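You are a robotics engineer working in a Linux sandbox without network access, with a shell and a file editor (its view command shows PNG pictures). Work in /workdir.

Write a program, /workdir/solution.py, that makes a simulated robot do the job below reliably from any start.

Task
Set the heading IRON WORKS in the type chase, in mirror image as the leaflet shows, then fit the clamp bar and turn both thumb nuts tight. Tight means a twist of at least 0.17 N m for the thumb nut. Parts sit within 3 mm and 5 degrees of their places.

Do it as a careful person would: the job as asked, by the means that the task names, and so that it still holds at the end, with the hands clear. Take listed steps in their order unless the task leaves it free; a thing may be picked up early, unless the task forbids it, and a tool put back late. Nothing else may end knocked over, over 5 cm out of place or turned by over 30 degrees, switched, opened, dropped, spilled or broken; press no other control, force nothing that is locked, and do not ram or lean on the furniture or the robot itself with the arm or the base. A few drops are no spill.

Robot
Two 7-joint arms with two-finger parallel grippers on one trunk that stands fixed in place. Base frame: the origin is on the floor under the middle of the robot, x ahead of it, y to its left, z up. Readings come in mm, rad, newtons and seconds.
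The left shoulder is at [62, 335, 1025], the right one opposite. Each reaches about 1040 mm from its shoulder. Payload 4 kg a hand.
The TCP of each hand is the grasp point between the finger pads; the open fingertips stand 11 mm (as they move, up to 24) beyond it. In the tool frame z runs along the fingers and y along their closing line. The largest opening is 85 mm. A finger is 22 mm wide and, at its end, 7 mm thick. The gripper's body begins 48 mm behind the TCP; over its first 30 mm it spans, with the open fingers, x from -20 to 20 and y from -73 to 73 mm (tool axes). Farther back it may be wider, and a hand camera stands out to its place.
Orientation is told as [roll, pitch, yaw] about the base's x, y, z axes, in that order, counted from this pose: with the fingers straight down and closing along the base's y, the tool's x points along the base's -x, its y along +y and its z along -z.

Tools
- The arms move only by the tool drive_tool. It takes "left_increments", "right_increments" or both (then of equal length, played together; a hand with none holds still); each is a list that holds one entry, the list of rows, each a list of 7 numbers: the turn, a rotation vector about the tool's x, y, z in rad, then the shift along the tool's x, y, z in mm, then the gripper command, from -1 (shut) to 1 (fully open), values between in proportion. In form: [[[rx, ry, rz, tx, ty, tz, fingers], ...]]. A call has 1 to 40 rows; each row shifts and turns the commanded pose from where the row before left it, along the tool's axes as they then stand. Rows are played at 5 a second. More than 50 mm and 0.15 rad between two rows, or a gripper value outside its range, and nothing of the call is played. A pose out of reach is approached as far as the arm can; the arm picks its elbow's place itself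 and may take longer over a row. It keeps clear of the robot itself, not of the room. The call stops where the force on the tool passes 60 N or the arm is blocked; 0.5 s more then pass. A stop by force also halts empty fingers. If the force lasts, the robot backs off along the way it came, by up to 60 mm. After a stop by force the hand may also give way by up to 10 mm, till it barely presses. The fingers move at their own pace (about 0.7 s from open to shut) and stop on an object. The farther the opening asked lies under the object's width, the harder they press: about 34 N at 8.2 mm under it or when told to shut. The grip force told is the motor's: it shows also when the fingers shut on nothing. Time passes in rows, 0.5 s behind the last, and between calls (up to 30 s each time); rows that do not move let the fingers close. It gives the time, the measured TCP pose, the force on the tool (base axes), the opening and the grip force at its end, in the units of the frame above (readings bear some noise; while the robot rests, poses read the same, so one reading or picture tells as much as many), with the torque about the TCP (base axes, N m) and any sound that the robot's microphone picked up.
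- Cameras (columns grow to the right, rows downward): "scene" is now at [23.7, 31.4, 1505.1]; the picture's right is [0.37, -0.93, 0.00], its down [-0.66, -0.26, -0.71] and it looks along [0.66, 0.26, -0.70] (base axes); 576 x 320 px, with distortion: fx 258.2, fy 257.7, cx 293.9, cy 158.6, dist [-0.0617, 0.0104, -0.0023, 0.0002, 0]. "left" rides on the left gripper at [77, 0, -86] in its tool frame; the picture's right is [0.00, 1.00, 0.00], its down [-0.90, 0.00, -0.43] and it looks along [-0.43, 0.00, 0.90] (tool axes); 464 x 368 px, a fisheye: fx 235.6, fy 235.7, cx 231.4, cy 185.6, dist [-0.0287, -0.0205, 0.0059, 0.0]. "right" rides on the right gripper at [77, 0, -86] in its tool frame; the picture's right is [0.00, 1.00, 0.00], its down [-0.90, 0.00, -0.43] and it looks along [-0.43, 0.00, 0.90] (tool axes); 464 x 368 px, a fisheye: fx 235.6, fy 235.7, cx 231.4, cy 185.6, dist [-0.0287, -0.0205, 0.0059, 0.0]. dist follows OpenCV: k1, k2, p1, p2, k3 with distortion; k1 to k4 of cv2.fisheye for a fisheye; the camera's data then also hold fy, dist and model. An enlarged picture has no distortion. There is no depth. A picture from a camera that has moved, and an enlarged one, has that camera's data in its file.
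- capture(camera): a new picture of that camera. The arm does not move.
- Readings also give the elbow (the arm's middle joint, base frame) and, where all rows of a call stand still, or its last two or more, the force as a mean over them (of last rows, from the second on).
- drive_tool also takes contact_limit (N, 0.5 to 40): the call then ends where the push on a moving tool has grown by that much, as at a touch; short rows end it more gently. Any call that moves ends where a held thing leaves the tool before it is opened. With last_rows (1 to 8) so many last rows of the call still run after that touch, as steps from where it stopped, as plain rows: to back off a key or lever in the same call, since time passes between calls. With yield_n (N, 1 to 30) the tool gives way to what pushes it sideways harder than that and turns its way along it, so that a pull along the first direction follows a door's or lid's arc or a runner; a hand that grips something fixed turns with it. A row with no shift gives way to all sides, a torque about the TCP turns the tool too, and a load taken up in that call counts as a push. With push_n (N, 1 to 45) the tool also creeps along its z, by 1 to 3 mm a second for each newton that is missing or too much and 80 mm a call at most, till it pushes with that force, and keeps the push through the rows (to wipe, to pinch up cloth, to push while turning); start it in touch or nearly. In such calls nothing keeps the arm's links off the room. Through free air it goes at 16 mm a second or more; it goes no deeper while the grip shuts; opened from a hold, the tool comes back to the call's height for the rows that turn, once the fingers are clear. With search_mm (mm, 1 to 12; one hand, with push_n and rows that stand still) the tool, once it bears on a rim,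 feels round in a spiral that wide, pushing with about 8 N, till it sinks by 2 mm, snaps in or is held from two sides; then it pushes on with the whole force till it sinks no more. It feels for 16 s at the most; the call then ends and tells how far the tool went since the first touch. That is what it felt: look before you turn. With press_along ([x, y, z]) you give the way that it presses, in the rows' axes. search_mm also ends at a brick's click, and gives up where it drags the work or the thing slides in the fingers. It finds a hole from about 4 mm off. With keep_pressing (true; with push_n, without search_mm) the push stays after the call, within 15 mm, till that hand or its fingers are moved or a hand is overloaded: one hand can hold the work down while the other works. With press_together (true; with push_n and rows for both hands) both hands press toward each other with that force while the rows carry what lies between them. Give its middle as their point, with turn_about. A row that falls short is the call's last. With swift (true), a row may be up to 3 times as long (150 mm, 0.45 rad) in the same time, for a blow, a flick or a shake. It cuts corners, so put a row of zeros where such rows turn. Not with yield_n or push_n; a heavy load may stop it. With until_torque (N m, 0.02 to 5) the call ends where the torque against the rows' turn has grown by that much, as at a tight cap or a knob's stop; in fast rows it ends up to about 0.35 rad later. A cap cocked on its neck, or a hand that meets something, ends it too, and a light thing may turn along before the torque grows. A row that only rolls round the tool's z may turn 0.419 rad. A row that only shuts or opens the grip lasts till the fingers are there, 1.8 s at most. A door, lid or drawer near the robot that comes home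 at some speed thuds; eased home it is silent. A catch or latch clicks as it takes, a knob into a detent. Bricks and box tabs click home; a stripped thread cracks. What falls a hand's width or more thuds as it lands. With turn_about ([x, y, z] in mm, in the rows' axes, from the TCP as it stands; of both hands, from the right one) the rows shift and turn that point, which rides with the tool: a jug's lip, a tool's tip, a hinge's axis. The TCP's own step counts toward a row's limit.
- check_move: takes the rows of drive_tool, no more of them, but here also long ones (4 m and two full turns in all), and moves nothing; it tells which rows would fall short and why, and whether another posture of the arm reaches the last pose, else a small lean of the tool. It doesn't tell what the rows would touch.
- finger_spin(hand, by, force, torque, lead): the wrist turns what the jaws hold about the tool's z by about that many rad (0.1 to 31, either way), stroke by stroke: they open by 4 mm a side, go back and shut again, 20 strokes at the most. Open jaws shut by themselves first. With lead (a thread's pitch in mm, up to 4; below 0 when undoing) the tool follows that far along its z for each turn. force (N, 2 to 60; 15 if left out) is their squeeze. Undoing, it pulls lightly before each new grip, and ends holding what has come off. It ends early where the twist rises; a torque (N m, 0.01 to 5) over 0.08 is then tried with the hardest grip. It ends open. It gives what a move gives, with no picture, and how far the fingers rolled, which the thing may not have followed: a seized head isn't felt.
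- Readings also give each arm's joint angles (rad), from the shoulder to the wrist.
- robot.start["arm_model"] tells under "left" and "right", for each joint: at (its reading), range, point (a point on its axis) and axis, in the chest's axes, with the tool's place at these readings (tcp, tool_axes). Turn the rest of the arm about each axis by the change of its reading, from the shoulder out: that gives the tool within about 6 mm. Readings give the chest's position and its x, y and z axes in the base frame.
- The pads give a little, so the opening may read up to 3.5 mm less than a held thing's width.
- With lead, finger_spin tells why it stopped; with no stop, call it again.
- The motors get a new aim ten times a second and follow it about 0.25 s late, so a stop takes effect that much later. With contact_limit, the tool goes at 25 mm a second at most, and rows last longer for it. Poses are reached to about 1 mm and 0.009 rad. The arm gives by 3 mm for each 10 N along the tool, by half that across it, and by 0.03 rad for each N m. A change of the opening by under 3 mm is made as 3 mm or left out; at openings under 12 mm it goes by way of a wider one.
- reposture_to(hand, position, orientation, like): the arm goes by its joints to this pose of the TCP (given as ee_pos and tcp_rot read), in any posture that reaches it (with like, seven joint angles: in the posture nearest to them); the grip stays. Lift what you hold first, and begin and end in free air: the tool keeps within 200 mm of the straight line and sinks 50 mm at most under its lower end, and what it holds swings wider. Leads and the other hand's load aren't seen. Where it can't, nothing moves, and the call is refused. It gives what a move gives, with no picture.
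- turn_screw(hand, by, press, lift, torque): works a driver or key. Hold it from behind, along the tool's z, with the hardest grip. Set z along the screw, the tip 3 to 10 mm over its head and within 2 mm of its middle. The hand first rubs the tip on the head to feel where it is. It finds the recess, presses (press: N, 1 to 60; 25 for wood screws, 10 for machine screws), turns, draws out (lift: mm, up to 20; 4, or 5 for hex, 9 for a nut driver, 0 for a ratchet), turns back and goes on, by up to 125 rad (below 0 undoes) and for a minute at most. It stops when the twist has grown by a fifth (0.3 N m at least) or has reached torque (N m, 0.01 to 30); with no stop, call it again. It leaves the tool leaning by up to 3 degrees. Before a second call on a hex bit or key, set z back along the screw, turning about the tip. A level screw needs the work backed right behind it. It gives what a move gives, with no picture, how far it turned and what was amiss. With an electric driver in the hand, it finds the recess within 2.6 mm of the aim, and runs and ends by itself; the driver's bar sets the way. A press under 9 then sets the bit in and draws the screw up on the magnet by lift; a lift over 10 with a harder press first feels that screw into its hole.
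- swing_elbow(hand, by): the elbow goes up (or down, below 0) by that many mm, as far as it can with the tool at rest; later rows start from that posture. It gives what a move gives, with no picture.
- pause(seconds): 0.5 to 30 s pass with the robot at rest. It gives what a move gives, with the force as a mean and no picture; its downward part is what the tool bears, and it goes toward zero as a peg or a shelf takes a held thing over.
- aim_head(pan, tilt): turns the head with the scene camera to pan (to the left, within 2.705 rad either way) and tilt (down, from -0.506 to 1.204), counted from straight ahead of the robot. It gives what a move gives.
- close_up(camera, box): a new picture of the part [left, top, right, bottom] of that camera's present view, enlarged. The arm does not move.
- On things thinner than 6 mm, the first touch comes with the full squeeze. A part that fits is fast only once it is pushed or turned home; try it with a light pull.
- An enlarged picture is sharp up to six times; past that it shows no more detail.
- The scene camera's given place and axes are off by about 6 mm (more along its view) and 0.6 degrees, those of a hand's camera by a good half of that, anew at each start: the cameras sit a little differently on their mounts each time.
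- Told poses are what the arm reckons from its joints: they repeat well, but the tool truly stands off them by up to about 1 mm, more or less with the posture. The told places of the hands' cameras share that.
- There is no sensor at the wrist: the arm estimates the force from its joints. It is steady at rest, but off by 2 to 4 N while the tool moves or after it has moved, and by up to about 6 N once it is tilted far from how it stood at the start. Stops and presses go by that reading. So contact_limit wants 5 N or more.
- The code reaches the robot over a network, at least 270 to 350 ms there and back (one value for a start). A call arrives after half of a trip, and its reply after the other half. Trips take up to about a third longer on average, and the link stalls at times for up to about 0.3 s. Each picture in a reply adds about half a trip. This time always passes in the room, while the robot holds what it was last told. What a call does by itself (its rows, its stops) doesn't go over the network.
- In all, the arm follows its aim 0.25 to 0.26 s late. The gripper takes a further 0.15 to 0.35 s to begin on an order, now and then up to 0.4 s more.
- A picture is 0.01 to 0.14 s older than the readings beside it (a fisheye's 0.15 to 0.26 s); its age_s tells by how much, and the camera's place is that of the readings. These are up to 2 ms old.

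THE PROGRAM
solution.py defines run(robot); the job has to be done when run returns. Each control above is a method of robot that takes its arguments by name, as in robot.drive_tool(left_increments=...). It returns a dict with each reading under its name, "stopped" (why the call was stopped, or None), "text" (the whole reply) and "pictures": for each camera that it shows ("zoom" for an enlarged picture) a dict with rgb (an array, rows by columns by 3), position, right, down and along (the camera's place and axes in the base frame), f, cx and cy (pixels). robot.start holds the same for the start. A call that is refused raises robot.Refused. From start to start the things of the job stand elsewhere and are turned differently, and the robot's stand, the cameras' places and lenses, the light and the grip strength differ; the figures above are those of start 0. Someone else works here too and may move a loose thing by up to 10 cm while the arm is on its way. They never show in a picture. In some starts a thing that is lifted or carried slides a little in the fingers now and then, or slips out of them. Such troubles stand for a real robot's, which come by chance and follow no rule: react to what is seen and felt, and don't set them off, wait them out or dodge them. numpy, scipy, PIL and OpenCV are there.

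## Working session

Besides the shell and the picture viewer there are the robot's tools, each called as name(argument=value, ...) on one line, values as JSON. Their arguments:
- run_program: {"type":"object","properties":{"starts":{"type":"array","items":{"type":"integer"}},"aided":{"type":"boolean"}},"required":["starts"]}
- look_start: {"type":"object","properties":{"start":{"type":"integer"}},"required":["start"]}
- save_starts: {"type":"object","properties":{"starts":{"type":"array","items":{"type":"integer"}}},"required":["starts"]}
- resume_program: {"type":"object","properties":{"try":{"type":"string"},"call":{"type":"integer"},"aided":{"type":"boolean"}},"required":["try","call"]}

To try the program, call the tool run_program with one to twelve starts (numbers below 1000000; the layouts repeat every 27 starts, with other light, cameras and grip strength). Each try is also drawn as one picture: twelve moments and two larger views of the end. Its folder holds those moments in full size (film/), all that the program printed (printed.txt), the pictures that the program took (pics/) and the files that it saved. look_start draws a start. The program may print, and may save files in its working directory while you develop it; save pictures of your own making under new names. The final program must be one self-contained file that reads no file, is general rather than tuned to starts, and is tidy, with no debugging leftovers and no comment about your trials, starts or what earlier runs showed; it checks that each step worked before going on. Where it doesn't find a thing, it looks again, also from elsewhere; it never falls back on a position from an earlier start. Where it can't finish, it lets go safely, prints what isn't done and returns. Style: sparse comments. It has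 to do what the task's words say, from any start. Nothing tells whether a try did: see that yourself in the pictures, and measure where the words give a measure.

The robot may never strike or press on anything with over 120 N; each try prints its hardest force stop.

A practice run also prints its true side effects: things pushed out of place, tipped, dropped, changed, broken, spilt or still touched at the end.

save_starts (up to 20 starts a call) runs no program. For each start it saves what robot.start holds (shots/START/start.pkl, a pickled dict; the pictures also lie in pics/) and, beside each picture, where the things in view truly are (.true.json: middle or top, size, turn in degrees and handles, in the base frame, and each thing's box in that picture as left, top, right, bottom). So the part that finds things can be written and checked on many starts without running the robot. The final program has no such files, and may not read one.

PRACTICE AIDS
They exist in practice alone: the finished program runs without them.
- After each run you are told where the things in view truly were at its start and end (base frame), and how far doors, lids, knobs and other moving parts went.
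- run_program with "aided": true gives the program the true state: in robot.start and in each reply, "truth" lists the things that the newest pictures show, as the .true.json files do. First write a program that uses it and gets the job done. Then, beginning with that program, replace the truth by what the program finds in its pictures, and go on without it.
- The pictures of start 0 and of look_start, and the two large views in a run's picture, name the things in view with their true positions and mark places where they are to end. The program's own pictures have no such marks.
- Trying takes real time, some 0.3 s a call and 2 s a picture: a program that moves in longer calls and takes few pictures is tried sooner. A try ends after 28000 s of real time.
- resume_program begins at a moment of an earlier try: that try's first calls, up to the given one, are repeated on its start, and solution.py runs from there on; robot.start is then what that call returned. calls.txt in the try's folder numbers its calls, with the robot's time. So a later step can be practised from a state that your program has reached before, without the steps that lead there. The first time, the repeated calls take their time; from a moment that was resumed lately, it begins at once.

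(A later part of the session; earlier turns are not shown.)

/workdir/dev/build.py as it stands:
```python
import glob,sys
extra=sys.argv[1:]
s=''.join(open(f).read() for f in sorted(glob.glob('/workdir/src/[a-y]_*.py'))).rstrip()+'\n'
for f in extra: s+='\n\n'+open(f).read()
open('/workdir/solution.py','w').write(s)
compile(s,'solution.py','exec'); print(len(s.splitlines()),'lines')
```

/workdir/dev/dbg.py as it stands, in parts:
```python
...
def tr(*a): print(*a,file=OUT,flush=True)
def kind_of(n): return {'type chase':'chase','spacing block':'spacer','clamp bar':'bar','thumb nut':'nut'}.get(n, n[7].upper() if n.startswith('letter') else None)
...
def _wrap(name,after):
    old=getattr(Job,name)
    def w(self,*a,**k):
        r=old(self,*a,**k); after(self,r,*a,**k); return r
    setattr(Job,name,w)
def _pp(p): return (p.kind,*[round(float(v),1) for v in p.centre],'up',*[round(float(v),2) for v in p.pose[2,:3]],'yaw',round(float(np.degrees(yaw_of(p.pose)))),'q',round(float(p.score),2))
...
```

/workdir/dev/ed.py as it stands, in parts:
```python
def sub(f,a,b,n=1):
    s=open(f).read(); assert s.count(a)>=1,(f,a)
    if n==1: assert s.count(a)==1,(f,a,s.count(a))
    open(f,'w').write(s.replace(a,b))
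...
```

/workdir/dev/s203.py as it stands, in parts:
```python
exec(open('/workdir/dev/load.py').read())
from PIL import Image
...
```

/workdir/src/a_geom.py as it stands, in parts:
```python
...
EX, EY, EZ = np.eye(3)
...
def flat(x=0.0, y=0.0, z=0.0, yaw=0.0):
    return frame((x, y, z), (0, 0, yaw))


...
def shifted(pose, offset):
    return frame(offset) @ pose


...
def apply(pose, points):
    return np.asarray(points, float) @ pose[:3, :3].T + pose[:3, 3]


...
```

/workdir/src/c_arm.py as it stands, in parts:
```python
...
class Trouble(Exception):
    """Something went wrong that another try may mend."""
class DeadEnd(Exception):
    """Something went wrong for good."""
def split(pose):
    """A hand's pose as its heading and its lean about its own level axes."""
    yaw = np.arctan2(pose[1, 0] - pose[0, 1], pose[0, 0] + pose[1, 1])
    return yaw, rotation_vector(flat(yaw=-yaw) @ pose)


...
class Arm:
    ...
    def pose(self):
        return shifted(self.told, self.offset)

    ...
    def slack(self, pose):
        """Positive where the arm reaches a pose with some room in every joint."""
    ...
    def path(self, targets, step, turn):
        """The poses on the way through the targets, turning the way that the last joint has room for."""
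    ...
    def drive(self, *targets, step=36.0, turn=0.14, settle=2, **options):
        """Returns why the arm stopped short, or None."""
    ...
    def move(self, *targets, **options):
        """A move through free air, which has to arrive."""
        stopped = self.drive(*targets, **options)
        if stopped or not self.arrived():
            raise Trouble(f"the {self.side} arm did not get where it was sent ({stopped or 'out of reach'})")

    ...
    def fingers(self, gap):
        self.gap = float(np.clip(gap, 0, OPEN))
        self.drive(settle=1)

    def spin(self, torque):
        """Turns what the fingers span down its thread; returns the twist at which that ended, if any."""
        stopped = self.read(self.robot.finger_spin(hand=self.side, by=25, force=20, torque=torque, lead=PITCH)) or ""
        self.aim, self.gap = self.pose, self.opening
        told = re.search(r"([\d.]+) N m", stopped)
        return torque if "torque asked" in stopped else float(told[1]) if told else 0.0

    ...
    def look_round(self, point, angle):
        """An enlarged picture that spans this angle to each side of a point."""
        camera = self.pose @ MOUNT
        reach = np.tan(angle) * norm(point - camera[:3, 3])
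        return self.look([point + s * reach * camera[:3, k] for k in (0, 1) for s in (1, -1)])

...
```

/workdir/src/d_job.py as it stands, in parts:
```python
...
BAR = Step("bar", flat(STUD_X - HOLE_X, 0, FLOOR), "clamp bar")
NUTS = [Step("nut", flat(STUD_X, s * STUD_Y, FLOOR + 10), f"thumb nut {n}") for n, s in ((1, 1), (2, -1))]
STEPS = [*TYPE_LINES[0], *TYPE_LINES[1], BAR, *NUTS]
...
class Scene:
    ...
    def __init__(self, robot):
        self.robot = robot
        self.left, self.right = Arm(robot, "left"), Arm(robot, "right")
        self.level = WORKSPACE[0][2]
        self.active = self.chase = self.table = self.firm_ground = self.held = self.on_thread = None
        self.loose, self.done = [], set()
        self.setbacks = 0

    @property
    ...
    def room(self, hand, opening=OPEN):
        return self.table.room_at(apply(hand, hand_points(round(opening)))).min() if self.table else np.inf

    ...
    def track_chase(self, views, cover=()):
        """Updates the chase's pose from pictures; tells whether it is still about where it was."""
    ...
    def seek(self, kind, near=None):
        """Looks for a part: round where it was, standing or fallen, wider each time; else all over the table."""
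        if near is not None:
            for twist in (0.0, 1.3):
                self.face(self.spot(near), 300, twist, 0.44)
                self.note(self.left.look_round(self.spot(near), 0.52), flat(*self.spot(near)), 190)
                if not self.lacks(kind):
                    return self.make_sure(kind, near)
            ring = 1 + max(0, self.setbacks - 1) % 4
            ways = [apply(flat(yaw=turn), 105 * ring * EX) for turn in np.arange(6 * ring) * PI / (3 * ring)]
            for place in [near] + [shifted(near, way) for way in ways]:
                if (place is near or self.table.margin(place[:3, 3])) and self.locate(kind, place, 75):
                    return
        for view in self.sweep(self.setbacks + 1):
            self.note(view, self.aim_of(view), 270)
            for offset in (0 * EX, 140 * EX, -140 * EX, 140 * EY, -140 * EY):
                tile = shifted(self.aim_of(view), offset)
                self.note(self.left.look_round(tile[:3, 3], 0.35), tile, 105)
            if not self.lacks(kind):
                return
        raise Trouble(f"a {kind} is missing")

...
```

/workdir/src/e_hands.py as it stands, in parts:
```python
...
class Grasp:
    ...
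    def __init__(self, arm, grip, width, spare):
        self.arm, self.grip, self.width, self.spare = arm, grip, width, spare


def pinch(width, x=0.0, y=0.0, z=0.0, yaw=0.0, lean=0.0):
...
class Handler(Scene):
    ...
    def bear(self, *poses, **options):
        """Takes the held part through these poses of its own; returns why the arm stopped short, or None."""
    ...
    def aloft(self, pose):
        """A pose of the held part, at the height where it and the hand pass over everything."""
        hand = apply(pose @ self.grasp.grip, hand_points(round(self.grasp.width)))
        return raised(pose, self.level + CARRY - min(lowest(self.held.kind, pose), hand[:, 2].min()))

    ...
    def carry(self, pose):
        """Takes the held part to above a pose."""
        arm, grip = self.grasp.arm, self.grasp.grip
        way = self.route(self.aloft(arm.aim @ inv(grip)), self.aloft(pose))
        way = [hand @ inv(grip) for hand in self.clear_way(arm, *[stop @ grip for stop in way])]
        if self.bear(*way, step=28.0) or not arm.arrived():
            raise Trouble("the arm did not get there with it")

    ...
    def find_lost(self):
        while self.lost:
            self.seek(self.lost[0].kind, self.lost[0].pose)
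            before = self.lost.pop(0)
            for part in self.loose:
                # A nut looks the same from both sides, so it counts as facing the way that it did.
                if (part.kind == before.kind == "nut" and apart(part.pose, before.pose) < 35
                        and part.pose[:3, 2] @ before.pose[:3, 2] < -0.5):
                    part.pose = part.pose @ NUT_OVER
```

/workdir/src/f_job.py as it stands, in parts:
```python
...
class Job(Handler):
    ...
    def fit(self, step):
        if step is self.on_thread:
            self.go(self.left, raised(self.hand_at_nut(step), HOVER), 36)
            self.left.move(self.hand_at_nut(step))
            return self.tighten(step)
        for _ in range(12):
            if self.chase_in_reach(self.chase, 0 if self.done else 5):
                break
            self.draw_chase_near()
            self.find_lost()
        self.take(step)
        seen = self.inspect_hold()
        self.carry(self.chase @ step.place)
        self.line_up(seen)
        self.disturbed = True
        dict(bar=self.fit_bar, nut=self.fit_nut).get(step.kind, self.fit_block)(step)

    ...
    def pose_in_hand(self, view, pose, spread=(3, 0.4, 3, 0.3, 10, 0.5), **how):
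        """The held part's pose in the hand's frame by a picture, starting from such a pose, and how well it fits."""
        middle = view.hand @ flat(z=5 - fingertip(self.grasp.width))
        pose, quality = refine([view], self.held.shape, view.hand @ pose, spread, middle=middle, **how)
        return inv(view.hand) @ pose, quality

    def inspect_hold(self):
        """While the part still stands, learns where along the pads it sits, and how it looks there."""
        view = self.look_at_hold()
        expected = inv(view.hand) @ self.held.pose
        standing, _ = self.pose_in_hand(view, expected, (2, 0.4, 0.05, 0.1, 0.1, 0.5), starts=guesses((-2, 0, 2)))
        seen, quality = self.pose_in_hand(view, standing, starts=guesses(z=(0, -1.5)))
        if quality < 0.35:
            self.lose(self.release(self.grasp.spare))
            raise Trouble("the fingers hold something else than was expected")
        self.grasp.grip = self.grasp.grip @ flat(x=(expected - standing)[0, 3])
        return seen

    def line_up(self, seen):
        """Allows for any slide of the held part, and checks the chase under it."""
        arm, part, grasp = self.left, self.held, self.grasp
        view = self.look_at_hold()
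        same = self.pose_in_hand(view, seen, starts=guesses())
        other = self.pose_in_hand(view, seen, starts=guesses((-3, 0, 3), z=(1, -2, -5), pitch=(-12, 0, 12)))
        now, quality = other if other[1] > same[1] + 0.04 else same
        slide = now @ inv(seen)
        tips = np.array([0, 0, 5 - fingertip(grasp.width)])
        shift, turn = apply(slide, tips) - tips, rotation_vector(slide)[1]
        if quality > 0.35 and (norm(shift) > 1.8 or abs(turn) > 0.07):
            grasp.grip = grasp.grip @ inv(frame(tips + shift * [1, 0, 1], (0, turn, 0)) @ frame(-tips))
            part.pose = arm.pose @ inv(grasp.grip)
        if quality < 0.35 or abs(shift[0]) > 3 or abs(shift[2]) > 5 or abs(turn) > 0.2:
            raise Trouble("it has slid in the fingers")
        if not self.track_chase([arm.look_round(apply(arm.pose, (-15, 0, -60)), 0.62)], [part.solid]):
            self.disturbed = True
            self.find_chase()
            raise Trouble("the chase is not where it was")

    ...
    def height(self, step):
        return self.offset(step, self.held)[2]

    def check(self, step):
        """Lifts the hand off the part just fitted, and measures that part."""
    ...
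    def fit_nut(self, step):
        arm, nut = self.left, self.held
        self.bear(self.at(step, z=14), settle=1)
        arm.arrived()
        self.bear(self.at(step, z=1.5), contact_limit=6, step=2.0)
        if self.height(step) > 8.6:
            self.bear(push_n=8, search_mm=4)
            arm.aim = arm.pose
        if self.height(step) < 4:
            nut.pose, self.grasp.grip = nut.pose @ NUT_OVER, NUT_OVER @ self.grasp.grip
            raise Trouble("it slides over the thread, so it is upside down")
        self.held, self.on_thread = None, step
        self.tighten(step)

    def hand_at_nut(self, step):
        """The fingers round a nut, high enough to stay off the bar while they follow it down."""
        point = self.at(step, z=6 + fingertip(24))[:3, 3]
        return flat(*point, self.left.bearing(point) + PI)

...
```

```bash
cd /workdir && python - <<'EOF'
import sys; sys.path.insert(0,'/workdir/dev')
from ed import *
sub(E,'''        self.arm, self.grip, self.width, self.spare = arm, grip, width, spare
''','''        self.arm, self.grip, self.width, self.spare = arm, grip, width, spare
        self.seen = None
''')
sub(F,'''        seen = self.inspect_hold()
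        self.carry(self.chase @ step.place)
        self.line_up(seen)
''','''        self.inspect_hold()
        self.carry(self.chase @ step.place)
        self.allow_for_slide()
        self.line_up()
''')
sub(F,'''        seen, quality = self.pose_in_hand(view, standing''','''        self.grasp.seen, quality = self.pose_in_hand(view, standing''')
sub(F,'''        return seen

    def line_up(self, seen):
        """Allows for any slide of the held part, and checks the chase under it."""
        arm, part, grasp = self.left, self.held, self.grasp
''','''
    def allow_for_slide(self):
        part, grasp, seen = self.held, self.grasp, self.grasp.seen
''')
sub(F,'''            part.pose = arm.pose @ inv(grasp.grip)
        if quality < 0.35''','''            part.pose, grasp.seen = self.left.pose @ inv(grasp.grip), now
        if quality < 0.35''')
sub(F,'''        if not self.track_chase([arm.look_round(apply(arm.pose, (-15, 0, -60)), 0.62)], [part.solid]):
''','''
    def line_up(self):
        """Measures the chase under the held part."""
        arm = self.left
        if not self.track_chase([arm.look_round(apply(arm.pose, (-15, 0, -60)), 0.62)], [self.held.solid]):
''')
sub(F,'''        if self.height(step) > 8.6:
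            self.bear(push_n=8, search_mm=4)
            arm.aim = arm.pose
        if self.height(step) < 4:
''','''        on_rim = self.height(step) > 8.6
        if on_rim:
            self.bear(push_n=8, search_mm=4)
            arm.aim = arm.pose
        if on_rim or self.height(step) < 4:
            self.allow_for_slide()
        if self.height(step) < 4:
''')
EOF
sed -n '/# -* fitting/,$p' src/f_job.py; awk 'length>120{print FILENAME": "FNR}' src/*.py
```

```text
    # ------------------------------------------------------------ fitting

    def fit(self, step):
        if step is self.on_thread:
            self.go(self.left, raised(self.hand_at_nut(step), HOVER), 36)
            self.left.move(self.hand_at_nut(step))
            return self.tighten(step)
        for _ in range(12):
            if self.chase_in_reach(self.chase, 0 if self.done else 5):
                break
            self.draw_chase_near()
            self.find_lost()
        self.take(step)
        self.inspect_hold()
        self.carry(self.chase @ step.place)
        self.allow_for_slide()
        self.line_up()
        self.disturbed = True
        dict(bar=self.fit_bar, nut=self.fit_nut).get(step.kind, self.fit_block)(step)

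    def look_at_hold(self):
        part = self.held
        return self.left.look(apply(part.pose, corners(np.add(bounds(part.kind), [[-7], [7]]))))

    def pose_in_hand(self, view, pose, spread=(3, 0.4, 3, 0.3, 10, 0.5), **how):
        """The held part's pose in the hand's frame by a picture, starting from such a pose, and how well it fits."""
        middle = view.hand @ flat(z=5 - fingertip(self.grasp.width))
        pose, quality = refine([view], self.held.shape, view.hand @ pose, spread, middle=middle, **how)
        return inv(view.hand) @ pose, quality

    def inspect_hold(self):
        """While the part still stands, learns where along the pads it sits, and how it looks there."""
        view = self.look_at_hold()
        expected = inv(view.hand) @ self.held.pose
        standing, _ = self.pose_in_hand(view, expected, (2, 0.4, 0.05, 0.1, 0.1, 0.5), starts=guesses((-2, 0, 2)))
        self.grasp.seen, quality = self.pose_in_hand(view, standing, starts=guesses(z=(0, -1.5)))
        if quality < 0.35:
            self.lose(self.release(self.grasp.spare))
            raise Trouble("the fingers hold something else than was expected")
        self.grasp.grip = self.grasp.grip @ flat(x=(expected - standing)[0, 3])

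    def allow_for_slide(self):
        part, grasp, seen = self.held, self.grasp, self.grasp.seen
        view = self.look_at_hold()
        same = self.pose_in_hand(view, seen, starts=guesses())
        other = self.pose_in_hand(view, seen, starts=guesses((-3, 0, 3), z=(1, -2, -5), pitch=(-12, 0, 12)))
        now, quality = other if other[1] > same[1] + 0.04 else same
        slide = now @ inv(seen)
        tips = np.array([0, 0, 5 - fingertip(grasp.width)])
        shift, turn = apply(slide, tips) - tips, rotation_vector(slide)[1]
        if quality > 0.35 and (norm(shift) > 1.8 or abs(turn) > 0.07):
            grasp.grip = grasp.grip @ inv(frame(tips + shift * [1, 0, 1], (0, turn, 0)) @ frame(-tips))
            part.pose, grasp.seen = self.left.pose @ inv(grasp.grip), now
        if quality < 0.35 or abs(shift[0]) > 3 or abs(shift[2]) > 5 or abs(turn) > 0.2:
            raise Trouble("it has slid in the fingers")

    def line_up(self):
        """Measures the chase under the held part."""
        arm = self.left
        if not self.track_chase([arm.look_round(apply(arm.pose, (-15, 0, -60)), 0.62)], [self.held.solid]):
            self.disturbed = True
            self.find_chase()
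            raise Trouble("the chase is not where it was")

    def at(self, step, x=0.0, y=0.0, z=0.0):
        return self.chase @ flat(x, y, z) @ step.place

    def height(self, step):
        return self.offset(step, self.held)[2]

    def check(self, step):
        """Lifts the hand off the part just fitted, and measures that part."""
        arm, place = self.left, self.at(step)
        arm.move(raised(arm.aim, 35))
        views = [arm.look_round(apply(place, (0, 0, 12)), 0.55)]
        self.track_chase(views, [(place, bounds(step.kind))])
        part = self.measure(step, views) or self.measure(step, self.look_over_chase())
        if part is None:
            self.miss(step)
            raise Trouble("it is not seen in its place")
        return part

    def miss(self, step):
        """Notes that a step's part is not in its place, but somewhere near."""
        self.done.discard(step)
        self.on_thread = None
        self.lose(Part(step.kind, self.at(step)))

    def fit_block(self, step):
        # Pressing down bends the arm outward, so a block goes in more easily from the robot's side.
        inward = -np.sign(self.chase[:2, 1] @ self.left.wrist(self.chase)[:2])
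        for x, y in ((-3, 0.4 * inward), (-4.5, 1.4 * inward), (-6, -inward)):
            self.bear(self.at(step, x, y, 26), settle=1)
            self.left.arrived()
            self.bear(self.at(step, x, y, 13), contact_limit=8, settle=0)
            if self.height(step) < 17:
                self.bear(self.at(step, x, y, 0.4), contact_limit=22)
            if self.height(step) < 3.5:
                break
        else:
            raise Trouble("it did not go into the channel")
        self.push_along(3 - self.offset(step, self.held)[0], 9)
        self.release(4.0)
        self.close_gap(step, self.check(step))

    def push_along(self, distance, force):
        arm = self.left
        way = distance * self.chase[:3, 0]
        arm.drive(shifted(arm.aim, way), contact_limit=force, step=max(1.0, abs(distance) / 25))

    def shut_hand_at(self, tips, height):
        """Takes the shut fingers to above a pose of their tips, and returns the hand's pose down there."""
        arm = self.left
        hands = [tips @ flat(z=fingertip(0), yaw=yaw) for yaw in (0, PI)]
        hand = max(hands, key=lambda hand: min(self.slack(arm, hand, height), self.room(hand, 0)))
        self.go(arm, raised(hand, height), 0)
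        return hand

    def close_gap(self, step, part):
        """Pushes a line of type up to the end wall by its last block."""
        arm = self.left
        for _ in range(2):
            gap = -self.offset(step, part)[0]
            if gap < 1.5:
                return
            hand = self.shut_hand_at(self.at(step, -gap - part.shape.size[0] / 2 - 13.5, z=5), 45)
            arm.drive(hand, contact_limit=8)
            if arm.pose[2, 3] < hand[2, 3] + 8:
                self.push_along(gap + 5, 14)
                arm.drive(shifted(arm.pose, -2 * self.chase[:3, 0]), settle=0)
            arm.move(raised(arm.aim, 25), settle=0)
            arm.gap = 34.0
            part = self.check(step)

    def fit_bar(self, step):
        arm = self.left
        self.bear(self.at(step, -0.3, z=24), settle=1)
        arm.arrived()
        self.bear(self.at(step, -0.3, z=14.3), contact_limit=8)
        if self.height(step) > 17.5:
            self.bear(push_n=9, search_mm=3)
            arm.aim = arm.pose
        if self.height(step) > 17.5:
            raise Trouble("it did not go over the studs")
        self.release(6.0)
        hand = self.shut_hand_at(self.at(step) @ flat(HOLE_X, 0, 10, PI / 2), 35)
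        arm.drive(raised(hand, -3), contact_limit=15)
        seated = arm.pose[2, 3] < hand[2, 3] + 2
        arm.move(raised(arm.aim, 20), settle=0)
        arm.gap = OPEN
        if not seated:
            self.miss(step)
            raise Trouble("it does not sit flat")
        self.check(step)

    def fit_nut(self, step):
        arm, nut = self.left, self.held
        self.bear(self.at(step, z=14), settle=1)
        arm.arrived()
        self.bear(self.at(step, z=1.5), contact_limit=6, step=2.0)
        on_rim = self.height(step) > 8.6
        if on_rim:
            self.bear(push_n=8, search_mm=4)
            arm.aim = arm.pose
        if on_rim or self.height(step) < 4:
            self.allow_for_slide()
        if self.height(step) < 4:
            nut.pose, self.grasp.grip = nut.pose @ NUT_OVER, NUT_OVER @ self.grasp.grip
            raise Trouble("it slides over the thread, so it is upside down")
        self.held, self.on_thread = None, step
        self.tighten(step)

    def hand_at_nut(self, step):
        """The fingers round a nut, high enough to stay off the bar while they follow it down."""
        point = self.at(step, z=6 + fingertip(24))[:3, 3]
        return flat(*point, self.left.bearing(point) + PI)

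    def tighten(self, step):
        for _ in range(3):
            tight = self.run_down(step)
            if self.offset(step, self.check(step))[2] < 1.5 and tight:
                return
            self.left.move(self.hand_at_nut(step))
        raise DeadEnd("it does not run down tight")

    def run_down(self, step):
        """Turns a nut until it has twice withstood the twist, which eases off if the fingers keep slipping."""
        arm, stops = self.left, 0
        for torque in TWISTS:
            stops += arm.spin(torque) >= TWISTS[-1]
            if arm.opening < 28:
                self.miss(step)
                raise Trouble("it has come off its stud")
            arm.move(self.hand_at_nut(step))
            if stops == 2:
                return True
        return False


def run(robot):
    job = Job(robot)
    job.run()
    job.finish()
```

```bash
cd /workdir && python - <<'EOF'
import sys; sys.path.insert(0,'/workdir/dev')
from ed import *
sub(D,'''        self.setbacks = 0
''','''        self.setbacks = self.vain_searches = 0
''')
sub(D,'ring = 1 + max(0, self.setbacks - 1) % 4','ring = 1 + self.vain_searches % 4')
sub(D,'''        raise Trouble(f"a {kind} is missing")''','''        self.vain_searches += 1
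        raise Trouble(f"a {kind} is missing")''')
sub(E,'''            before = self.lost.pop(0)
''','''            before, self.vain_searches = self.lost.pop(0), 0
''')
EOF
grep -h " fit_nut<_f" runs/042*/trace.txt | cut -c1-150; sed -n '/def seek/,/def make_sure/p' src/d_job.py; sed -n '/^class Table/,$p' src/b_vision.py; cat dev/ffall.py | head -50
```

```text
134 fit_nut<_f l t 349.9 [669.5, 292.1, 799.7] F [-0.4, 0.0, 0.9] op 23.9 q7 -0.5 
135 fit_nut<_f l t 352.0 [669.7, 292.0, 795.9] F [0.3, -0.7, 1.2] op 23.9 q7 -0.5 stopped in row 6 (left hand): the force on the tool changed by as mu
136 fit_nut<_f l t 357.0 [667.3, 290.9, 789.1] F [-2.1, -2.2, 0.5] op 23.5 q7 -0.5 stopped in row 2 (left hand): it sank and bears again, or is held f
202 fit_nut<_f l t 510.4 [667.7, 291.5, 801.1] F [-1.7, -1.9, -1.2] op 23.5 q7 -0.5 
203 fit_nut<_f l t 513.1 [667.9, 291.1, 788.2] F [1.5, -1.1, -0.2] op 23.5 q7 -0.5 
269 fit_nut<_f l t 659.6 [667.4, 291.5, 800.8] F [1.0, -2.1, -0.1] op 23.9 q7 -0.5 
270 fit_nut<_f l t 662.0 [667.3, 291.3, 794.7] F [0.4, -2.1, -0.4] op 23.9 q7 -0.5 stopped in row 7 (left hand): the force on the tool changed by as m
304 fit_nut<_f l t 928.2 [645.8, 235.0, 800.7] F [0.1, -1.5, 0.1] op 23.9 q7 -0.1 
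305 fit_nut<_f l t 930.9 [645.6, 235.4, 788.4] F [0.5, -2.1, 0.0] op 23.9 q7 -0.1 
371 fit_nut<_f l t 1072.1 [645.1, 235.1, 801.2] F [1.0, -1.1, -0.3] op 23.1 q7 -0.3 
372 fit_nut<_f l t 1074.0 [645.3, 235.1, 794.4] F [0.9, -1.4, 0.9] op 23.1 q7 -0.3 stopped in row 5 (left hand): the force on the tool changed by as m
99 fit_nut<_f l t 259.8 [749.1, 215.5, 800.0] F [0.9, -0.4, -0.6] op 23.7 q7 -0.1 
100 fit_nut<_f l t 262.0 [749.3, 215.4, 796.0] F [0.5, 0.4, 0.1] op 23.7 q7 -0.1 stopped in row 6 (left hand): the force on the tool changed by as muc
101 fit_nut<_f l t 270.8 [748.0, 216.0, 792.7] F [1.2, 0.2, 0.9] op 23.1 q7 -0.1 stopped in row 2 (left hand): it sank and bears again, or is held fro
157 fit_nut<_f l t 593.9 [689.0, 201.4, 800.5] F [0.8, 0.3, -1.1] op 24.1 q7 0.3 
158 fit_nut<_f l t 596.6 [689.2, 201.1, 788.2] F [1.3, 0.0, -0.5] op 24.1 q7 0.3 
224 fit_nut<_f l t 739.0 [689.6, 200.2, 801.0] F [0.4, 0.2, 0.1] op 24.1 q7 0.5 
225 fit_nut<_f l t 740.9 [689.9, 200.6, 794.2] F [0.8, 0.4, -0.1] op 24.1 q7 0.5 stopped in row 5 (left hand): the force on the tool changed by as muc
    def seek(self, kind, near=None):
        """Looks for a part: round where it was, standing or fallen, wider each time; else all over the table."""
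        if near is not None:
            for twist in (0.0, 1.3):
                self.face(self.spot(near), 300, twist, 0.44)
                self.note(self.left.look_round(self.spot(near), 0.52), flat(*self.spot(near)), 190)
                if not self.lacks(kind):
                    return self.make_sure(kind, near)
            ring = 1 + self.vain_searches % 4
            ways = [apply(flat(yaw=turn), 105 * ring * EX) for turn in np.arange(6 * ring) * PI / (3 * ring)]
            for place in [near] + [shifted(near, way) for way in ways]:
                if (place is near or self.table.margin(place[:3, 3])) and self.locate(kind, place, 75):
                    return
        for view in self.sweep(self.setbacks + 1):
            self.note(view, self.aim_of(view), 270)
            for offset in (0 * EX, 140 * EX, -140 * EX, 140 * EY, -140 * EY):
                tile = shifted(self.aim_of(view), offset)
                self.note(self.left.look_round(tile[:3, 3], 0.35), tile, 105)
            if not self.lacks(kind):
                return
        self.vain_searches += 1
        raise Trouble(f"a {kind} is missing")

    def make_sure(self, kind, near):
class Table:
    """Where the table top is bare or holds only parts, and how far that is from what stands behind it."""
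    STEP, HALF = 4.0, 700.0

    def __init__(self, views, middle, chase):
        self.middle = middle
        wood, glares = False, []
        for view in views:
            image, seen = view.plan(middle, self.HALF, step=self.STEP)
            maps = features(image, view.wood)
            wood = wood | (seen & maps["wood"] & (maps["cold"] < 0.3))
            shades = maps["cold"], np.log(image.mean(2) + 20)
            change = np.max([ndimage.morphological_gradient(shade, 3) for shade in shades], axis=0)
            glares.append(seen & (maps["cold"] < 0.6) & (change < 0.15) & (image[..., 0] > 0.9 * view.wood[0]))
        top = cv2.morphologyEx(wood.astype(np.uint8), cv2.MORPH_OPEN, np.ones((3, 3)))
        cv2.fillConvexPoly(top, self.cells(apply(chase, np.pad(footprint("chase", 8), ((0, 0), (0, 1))))), 1)
        labels = ndimage.label(top)[0]
        top = labels == labels[tuple(self.cells(chase[:3, 3])[::-1])]
        # Glare is as pale as the floor, but no edge parts it from the wood.
        for glare in glares:
            seeds = ndimage.binary_erosion(top & wood & glare, iterations=2)
            top |= ndimage.binary_dilation(ndimage.binary_propagation(seeds, mask=glare))
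        top = ndimage.binary_fill_holes(cv2.morphologyEx(top.astype(np.uint8), cv2.MORPH_CLOSE, np.ones((13, 13))))
        self.inside = ndimage.distance_transform_edt(top) * self.STEP
        behind = ~top & np.maximum.accumulate(top, axis=1)
        self.room = (ndimage.distance_transform_edt(~behind) - ndimage.distance_transform_edt(behind)) * self.STEP

    def cells(self, points):
        at = (np.asarray(points)[..., :2] - self.middle[:2, 3] + self.HALF) / self.STEP
        return np.clip(np.rint(at), 0, 2 * self.HALF / self.STEP).astype(np.int32)

    def margin(self, points):
        return self.inside[tuple(self.cells(points).T[::-1])]

    def room_at(self, points):
        """Leaflet stands recede from their feet, so there is more room higher up."""
        recess = np.interp(points[:, 2] - self.middle[2, 3], (0, 160, 285, 330), (0, 40, 40, 400))
        return self.room[tuple(self.cells(points).T[::-1])] + recess


import sys; sys.path.insert(0,'dev')
from fview import *
def solids_of(c):
    e=c['E'][0]; near=c['near']; point=np.array([*near[:2,3],e['level']])
    obs=[Part(*q).solid for q in e['loose']]+[(c['chase'],b) for b in SHAPES['chase'].solids]+[(c['chase']@STEPS[i].place,bounds(STEPS[i].kind)) for i in e['done']]
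    radius=round((np.tan(np.arctan(232/e['pic']['f']))*230-46)/25)*25
    radius={440:75,342:100,272:125,217:150}[min((440,342,272,217),key=lambda f:abs(f-e['pic']['f']))]
    return point,radius,[(p,b) for p,b in obs if apart(p,near)<radius+160]
import os
_lp=G['likely_poses']
for i in map(int,sys.argv[1:]):
    c=C[i]; V=views_of(c); point,radius,solids=solids_of(c); t=time.time()
    def lp(*a):
        f=f'/tmp/lp{i}.pkl'
        if not os.path.exists(f): pickle.dump(_lp(*a),open(f,'wb'))
        return pickle.load(open(f,'rb'))
    G['likely_poses']=lp
    R=find_fallen(V,c['kind'],point,radius,solids); tr=truth_of(c); p=R[0]
    mid=apply(p.pose,(0,0,height_of(p.kind)/2))
    other=next((q for q in R if norm(q.centre-p.centre)>4 or q.pose[:3,2]@p.pose[:3,2]<.9),None)
    print(i,c['kind'],radius,'q %.2f'%p.score,'up',p.pose[2,:3],'tilt %.0f'%np.degrees(tilt_of(p.pose)),'true',tr and (tr[2],(mid-tr[0]).round(1)),'next',other and (round(float(other.score),2),round(np.degrees(tilt_of(other.pose)))),'%.0fs'%(time.time()-t),[np.array(G.get('LL',{}).get(q.pose.tobytes())) for q in (p,other or p)],flush=True)
    if os.environ.get('SHOW'):
        row=[]
        for q in (p,other or p):
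            for v in V:
                m=tr[0]; im=crop(v,m,60 if q.kind=='bar' else 30); qq=apply(inv(v.camera),[m]); uv=v.pixels(qq)[0]; s=(60 if q.kind=='bar' else 30)*v.K[0,0]/qq[0,2]
                local=inv(v.camera)@q.pose
                for w in v.pixels(apply(local,visible_samples(v,q.shape,local,solids)[:,:3])): cv2.circle(im,tuple(int(a) for a in (w-uv)*100/s+100.5),1,(0,255,0),-1)
                row.append(im)
        ROWS=globals().get('ROWS',[])+[np.hstack(row)]; cv2.imwrite('/tmp/a.png',np.vstack(ROWS))
```

```bash
cd /workdir && cat > dev/nutdrop.py <<'EOF'
STEPS[:] = [BAR, NUTS[0]]
def _truth(j):
    r=j.robot.capture(camera='scene'); T={}
    for t in (r.get('truth') or []):
        if kind_of(t['name'])=='nut': T[tuple(t['centre'])]=(t['centre'],t['yaw'],'tilt',t['tilt'])
    tr('TRUTH',list(T.values()))
_wrap('pick',lambda j,r,p,g:tr('PICKED',_pp(p),g.arm.side,g.width,split(p.pose@g.grip)[1]))
_wrap('locate',lambda j,r,*a:r and _truth(j))
_n=[0]; _c0=Job.carry
def _c1(self,pose):
    if sys._getframe(1).f_code.co_name=='fit' and self.held.kind=='nut' and _n[0]<2:
        _n[0]+=1; rng=np.random.default_rng(int(abs(self.chase[0,3]*1000))%100000+_n[0]); arm=self.grasp.arm
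        self.loose=[p for p in self.loose if p.kind!='nut' or setattr(p,'kind','E') is None]
        for _ in range(30):
            p=pose@flat(rng.uniform(-50,60),rng.uniform(-70,50)); d=apply(flat(yaw=rng.uniform(0,6.3)),35*EX)
            if all(arm.slack(self.aloft(q)@self.grasp.grip)>0 and self.room(self.aloft(q)@self.grasp.grip)>5 for q in (shifted(p,d),shifted(p,-d))): break
        _c0(self,shifted(p,d)); tr('DROP',apply(inv(self.chase),p[:3,3])); g=arm.gap; arm.gap=27; arm.drive(self.aloft(shifted(p,-d))@self.grasp.grip,step=24.,settle=1); arm.fingers(g)
        try: self.bear(settle=1)
        finally: _truth(self)
    _c0(self,pose)
Job.carry=_c1
def _t(self,step):
    self.left.spin(.3); self.left.move(self.hand_at_nut(step)); self.check(step); _truth(self); raise DeadEnd('test ends')
Job.tighten=_t
EOF
python dev/build.py dev/dbg.py dev/nutdrop.py
```

```text
2212 lines
```

run_program(starts=[1019,1001,1002,1003], aided=true)

```text
start 1019: the program ran to its end; ended at 363 s after 137 calls; force stops 0; side effects: none; picture: runs/043_start1019/film.png
truly, at the start (base frame, mm): type chase middle [736.0, 180.0, 755.0], turned 99.0 degrees; spacing block middle [760.0, -56.0, 749.0], turned -22.0 degrees; letter i block middle [552.0, 454.0, 752.0], turned -138.0 degrees; letter r block middle [576.0, 257.0, 752.0], turned 133.0 degrees; letter o block middle [546.0, 340.0, 752.0], turned 148.0 degrees; letter n block middle [666.0, 609.0, 752.0], turned -179.0 degrees; spacing block middle [799.0, 476.0, 749.0], turned -66.0 degrees; letter w block middle [774.0, 27.0, 752.0], turned 36.0 degrees; letter o block middle [656.0, 491.0, 752.0], turned -98.0 degrees; letter r block middle [740.0, 390.0, 752.0], turned 1.0 degrees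; letter k block middle [628.0, 226.0, 752.0], turned -26.0 degrees; letter s block middle [689.0, 397.0, 752.0], turned 165.0 degrees; clamp bar middle [672.0, -123.0, 745.0], turned 148.0 degrees; thumb nut middle [583.0, -59.0, 746.0], turned -148.0 degrees; thumb nut middle [680.0, 24.0, 746.0], turned 166.0 degrees; chalk pack middle [670.0, -515.0, 750.0], turned 0.0 degrees
truly, at the end (base frame, mm): type chase middle [732.0, 184.0, 755.0], turned 98.0 degrees; spacing block middle [760.0, -56.0, 749.0], turned -22.0 degrees; letter i block middle [552.0, 454.0, 752.0], turned -138.0 degrees; letter r block middle [576.0, 257.0, 752.0], turned 133.0 degrees; letter o block middle [546.0, 340.0, 752.0], turned 148.0 degrees; letter n block middle [666.0, 609.0, 752.0], turned -179.0 degrees; spacing block middle [799.0, 476.0, 749.0], turned -66.0 degrees; letter w block middle [774.0, 27.0, 752.0], turned 36.0 degrees; letter o block middle [656.0, 491.0, 752.0], turned -98.0 degrees; letter r block middle [740.0, 390.0, 752.0], turned 1.0 degrees; letter k block middle [628.0, 226.0, 752.0], turned -26.0 degrees; letter s block middle [689.0, 397.0, 752.0], turned 165.0 degrees; clamp bar middle [742.0, 118.0, 755.0], turned 98.0 degrees; thumb nut middle [643.0, 16.0, 746.0], turned -141.0 degrees; thumb nut middle [713.0, 106.0, 770.0], turned -82.0 degrees; chalk pack middle [670.0, -515.0, 750.0], turned 0.0 degrees
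thumb nut 1: it slipped out of the fingers; trying again
thumb nut 1: it slipped out of the fingers; trying again
thumb nut 1: test ends
Not done: thumb nut 1

start 1001: the program ran to its end; ended at 464 s after 174 calls; force stops 0; side effects: none; picture: runs/043_start1001/film.png
truly, at the start (base frame, mm): type chase middle [719.0, 187.0, 755.0], turned -92.0 degrees; spacing block middle [561.0, 183.0, 749.0], turned -156.0 degrees; letter i block middle [579.0, 408.0, 752.0], turned -131.0 degrees; letter r block middle [587.0, 669.0, 752.0], turned -99.0 degrees; letter o block middle [739.0, -100.0, 752.0], turned -106.0 degrees; letter n block middle [587.0, 242.0, 752.0], turned -70.0 degrees; spacing block middle [535.0, 328.0, 749.0], turned 107.0 degrees; letter w block middle [589.0, 15.0, 752.0], turned 148.0 degrees; letter o block middle [772.0, 443.0, 752.0], turned 75.0 degrees; letter r block middle [726.0, 389.0, 752.0], turned 103.0 degrees; letter k block middle [798.0, 47.0, 752.0], turned 79.0 degrees; letter s block middle [689.0, 465.0, 752.0], turned 0.0 degrees; clamp bar middle [562.0, -104.0, 745.0], turned -21.0 degrees; thumb nut middle [700.0, 23.0, 746.0], turned 107.0 degrees; thumb nut middle [681.0, 331.0, 746.0], turned -14.0 degrees; letter e block middle [690.0, 560.0, 752.0], turned -90.0 degrees
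truly, at the end (base frame, mm): type chase middle [718.0, 187.0, 755.0], turned -91.0 degrees; spacing block middle [561.0, 183.0, 749.0], turned -156.0 degrees; letter i block middle [579.0, 408.0, 752.0], turned -131.0 degrees; letter r block middle [587.0, 669.0, 752.0], turned -99.0 degrees; letter o block middle [739.0, -100.0, 752.0], turned -106.0 degrees; letter n block middle [587.0, 242.0, 752.0], turned -70.0 degrees; spacing block middle [535.0, 328.0, 749.0], turned 107.0 degrees; letter w block middle [589.0, 15.0, 752.0], turned 148.0 degrees; letter o block middle [772.0, 443.0, 752.0], turned 75.0 degrees; letter r block middle [726.0, 389.0, 752.0], turned 103.0 degrees; letter k block middle [798.0, 47.0, 752.0], turned 79.0 degrees; letter s block middle [689.0, 465.0, 752.0], turned 0.0 degrees; clamp bar middle [720.0, 253.0, 755.0], turned -91.0 degrees; thumb nut middle [700.0, 23.0, 746.0], turned 107.0 degrees; thumb nut middle [750.0, 260.0, 770.0], turned 57.0 degrees; chalk pack middle [670.0, -515.0, 750.0], turned 0.0 degrees
thumb nut 1: it slipped out of the fingers; trying again
thumb nut 1: it slipped out of the fingers; trying again
thumb nut 1: it slides over the thread, so it is upside down; trying again
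thumb nut 1: test ends
Not done: thumb nut 1

start 1002: the program ran to its end; ended at 537 s after 194 calls; force stops 0; side effects: none; picture: runs/043_start1002/film.png
truly, at the start (base frame, mm): type chase middle [720.0, 246.0, 755.0], turned -90.0 degrees; spacing block middle [625.0, 349.0, 749.0], turned 125.0 degrees; letter i block middle [715.0, 402.0, 752.0], turned 106.0 degrees; letter r block middle [679.0, 447.0, 752.0], turned 83.0 degrees; letter o block middle [556.0, -5.0, 752.0], turned 124.0 degrees; letter n block middle [677.0, 611.0, 752.0], turned -66.0 degrees; spacing block middle [818.0, 415.0, 749.0], turned -98.0 degrees; letter w block middle [821.0, 231.0, 752.0], turned 66.0 degrees; letter o block middle [552.0, 317.0, 752.0], turned 20.0 degrees; letter r block middle [564.0, 375.0, 752.0], turned 111.0 degrees; letter k block middle [746.0, 101.0, 752.0], turned 61.0 degrees; letter s block middle [754.0, 455.0, 752.0], turned -6.0 degrees; clamp bar middle [662.0, -6.0, 745.0], turned 152.0 degrees; thumb nut middle [637.0, 100.0, 746.0], turned 39.0 degrees; thumb nut middle [671.0, -183.0, 746.0], turned -166.0 degrees
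truly, at the end (base frame, mm): type chase middle [720.0, 246.0, 755.0], turned -90.0 degrees; spacing block middle [625.0, 349.0, 749.0], turned 125.0 degrees; letter i block middle [715.0, 402.0, 752.0], turned 106.0 degrees; letter r block middle [679.0, 447.0, 752.0], turned 83.0 degrees; letter o block middle [556.0, -5.0, 752.0], turned 124.0 degrees; letter n block middle [677.0, 611.0, 752.0], turned -66.0 degrees; spacing block middle [818.0, 415.0, 749.0], turned -98.0 degrees; letter w block middle [821.0, 231.0, 752.0], turned 66.0 degrees; letter o block middle [552.0, 317.0, 752.0], turned 20.0 degrees; letter r block middle [564.0, 375.0, 752.0], turned 111.0 degrees; letter k block middle [746.0, 101.0, 752.0], turned 61.0 degrees; letter s block middle [754.0, 455.0, 752.0], turned -6.0 degrees; clamp bar middle [720.0, 313.0, 755.0], turned -89.0 degrees; thumb nut middle [750.0, 320.0, 770.0], turned -19.0 degrees; thumb nut middle [671.0, -183.0, 746.0], turned -166.0 degrees; chalk pack middle [670.0, -515.0, 750.0], turned 0.0 degrees
clamp bar: it slipped out of the fingers; trying again
thumb nut 1: it slipped out of the fingers; trying again
thumb nut 1: it slipped out of the fingers; trying again
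thumb nut 1: it slides over the thread, so it is upside down; trying again
thumb nut 1: test ends
Not done: thumb nut 1

start 1003: the program ran to its end; ended at 382 s after 130 calls; force stops 0; side effects: none; picture: runs/043_start1003/film.png
truly, at the start (base frame, mm): type chase middle [708.0, 313.0, 755.0], turned -96.0 degrees; spacing block middle [651.0, -7.0, 749.0], turned 1.0 degrees; letter i block middle [711.0, 611.0, 752.0], turned -113.0 degrees; letter r block middle [527.0, 345.0, 752.0], turned 144.0 degrees; letter o block middle [637.0, 72.0, 752.0], turned 63.0 degrees; letter n block middle [813.0, 305.0, 752.0], turned -56.0 degrees; spacing block middle [524.0, 198.0, 749.0], turned -141.0 degrees; letter w block middle [798.0, 37.0, 752.0], turned 65.0 degrees; letter o block middle [830.0, 430.0, 752.0], turned -17.0 degrees; letter r block middle [571.0, 420.0, 752.0], turned -27.0 degrees; letter k block middle [533.0, 85.0, 752.0], turned 159.0 degrees; letter s block middle [770.0, 512.0, 752.0], turned -164.0 degrees; clamp bar middle [615.0, -133.0, 745.0], turned 166.0 degrees; thumb nut middle [686.0, 45.0, 746.0], turned 100.0 degrees; thumb nut middle [741.0, 88.0, 746.0], turned -18.0 degrees; chalk pack middle [670.0, -515.0, 750.0], turned 0.0 degrees
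truly, at the end (base frame, mm): type chase middle [708.0, 313.0, 755.0], turned -96.0 degrees; spacing block middle [651.0, -7.0, 749.0], turned 1.0 degrees; letter i block middle [711.0, 611.0, 752.0], turned -113.0 degrees; letter r block middle [527.0, 345.0, 752.0], turned 144.0 degrees; letter o block middle [637.0, 72.0, 752.0], turned 63.0 degrees; letter n block middle [813.0, 305.0, 752.0], turned -56.0 degrees; spacing block middle [524.0, 198.0, 749.0], turned -141.0 degrees; letter w block middle [798.0, 37.0, 752.0], turned 65.0 degrees; letter o block middle [830.0, 430.0, 752.0], turned -17.0 degrees; letter r block middle [571.0, 420.0, 752.0], turned -27.0 degrees; letter k block middle [533.0, 85.0, 752.0], turned 159.0 degrees; letter s block middle [770.0, 512.0, 752.0], turned -164.0 degrees; clamp bar middle [715.0, 378.0, 755.0], turned -95.0 degrees; thumb nut middle [745.0, 384.0, 770.0], turned 167.0 degrees; thumb nut middle [741.0, 88.0, 746.0], turned -18.0 degrees; chalk pack middle [670.0, -515.0, 750.0], turned 0.0 degrees
thumb nut 1: it slipped out of the fingers; trying again
thumb nut 1: it slipped out of the fingers; trying again
thumb nut 1: test ends
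Not done: thumb nut 1
```

```bash
cd /workdir && rm -rf src_v7 && cp -r src src_v7 && python dev/build.py && cp solution.py solution_v7.py && awk 'length>120{print FNR}' solution.py; python -m pyflakes solution.py 2>/dev/null; grep -n "open(\|pickle\|truth\|import " solution.py; timeout 500 python dev/plan2.py 0,1 2>&1 | tail -8
```

```text
2134 lines
2:import functools
3:import itertools
4:import re
6:import cv2
7:import numpy as np
8:from numpy.lib.stride_tricks import sliding_window_view
9:from numpy.linalg import inv, norm
10:from scipy import ndimage, sparse
    view = self.look_at_hold()
  File "/workdir/src/f_job.py", line 191, in look_at_hold
    return self.left.look(apply(part.pose, corners(np.add(bounds(part.kind), [[-7], [7]]))))
           ~~~~~~~~~~~~~~^^^^^^^^^^^^^^^^^^^^^^^^^^^^^^^^^^^^^^^^^^^^^^^^^^^^^^^^^^^^^^^^^^^
  File "/workdir/src/c_arm.py", line 147, in look
    view = View(self.robot.close_up(camera=self.side, box=[int(v) for v in box.ravel()])["pictures"]["zoom"], self)
                ^^^^^^^^^^^^^^^^^^^
AttributeError: 'types.SimpleNamespace' object has no attribute 'close_up'
```

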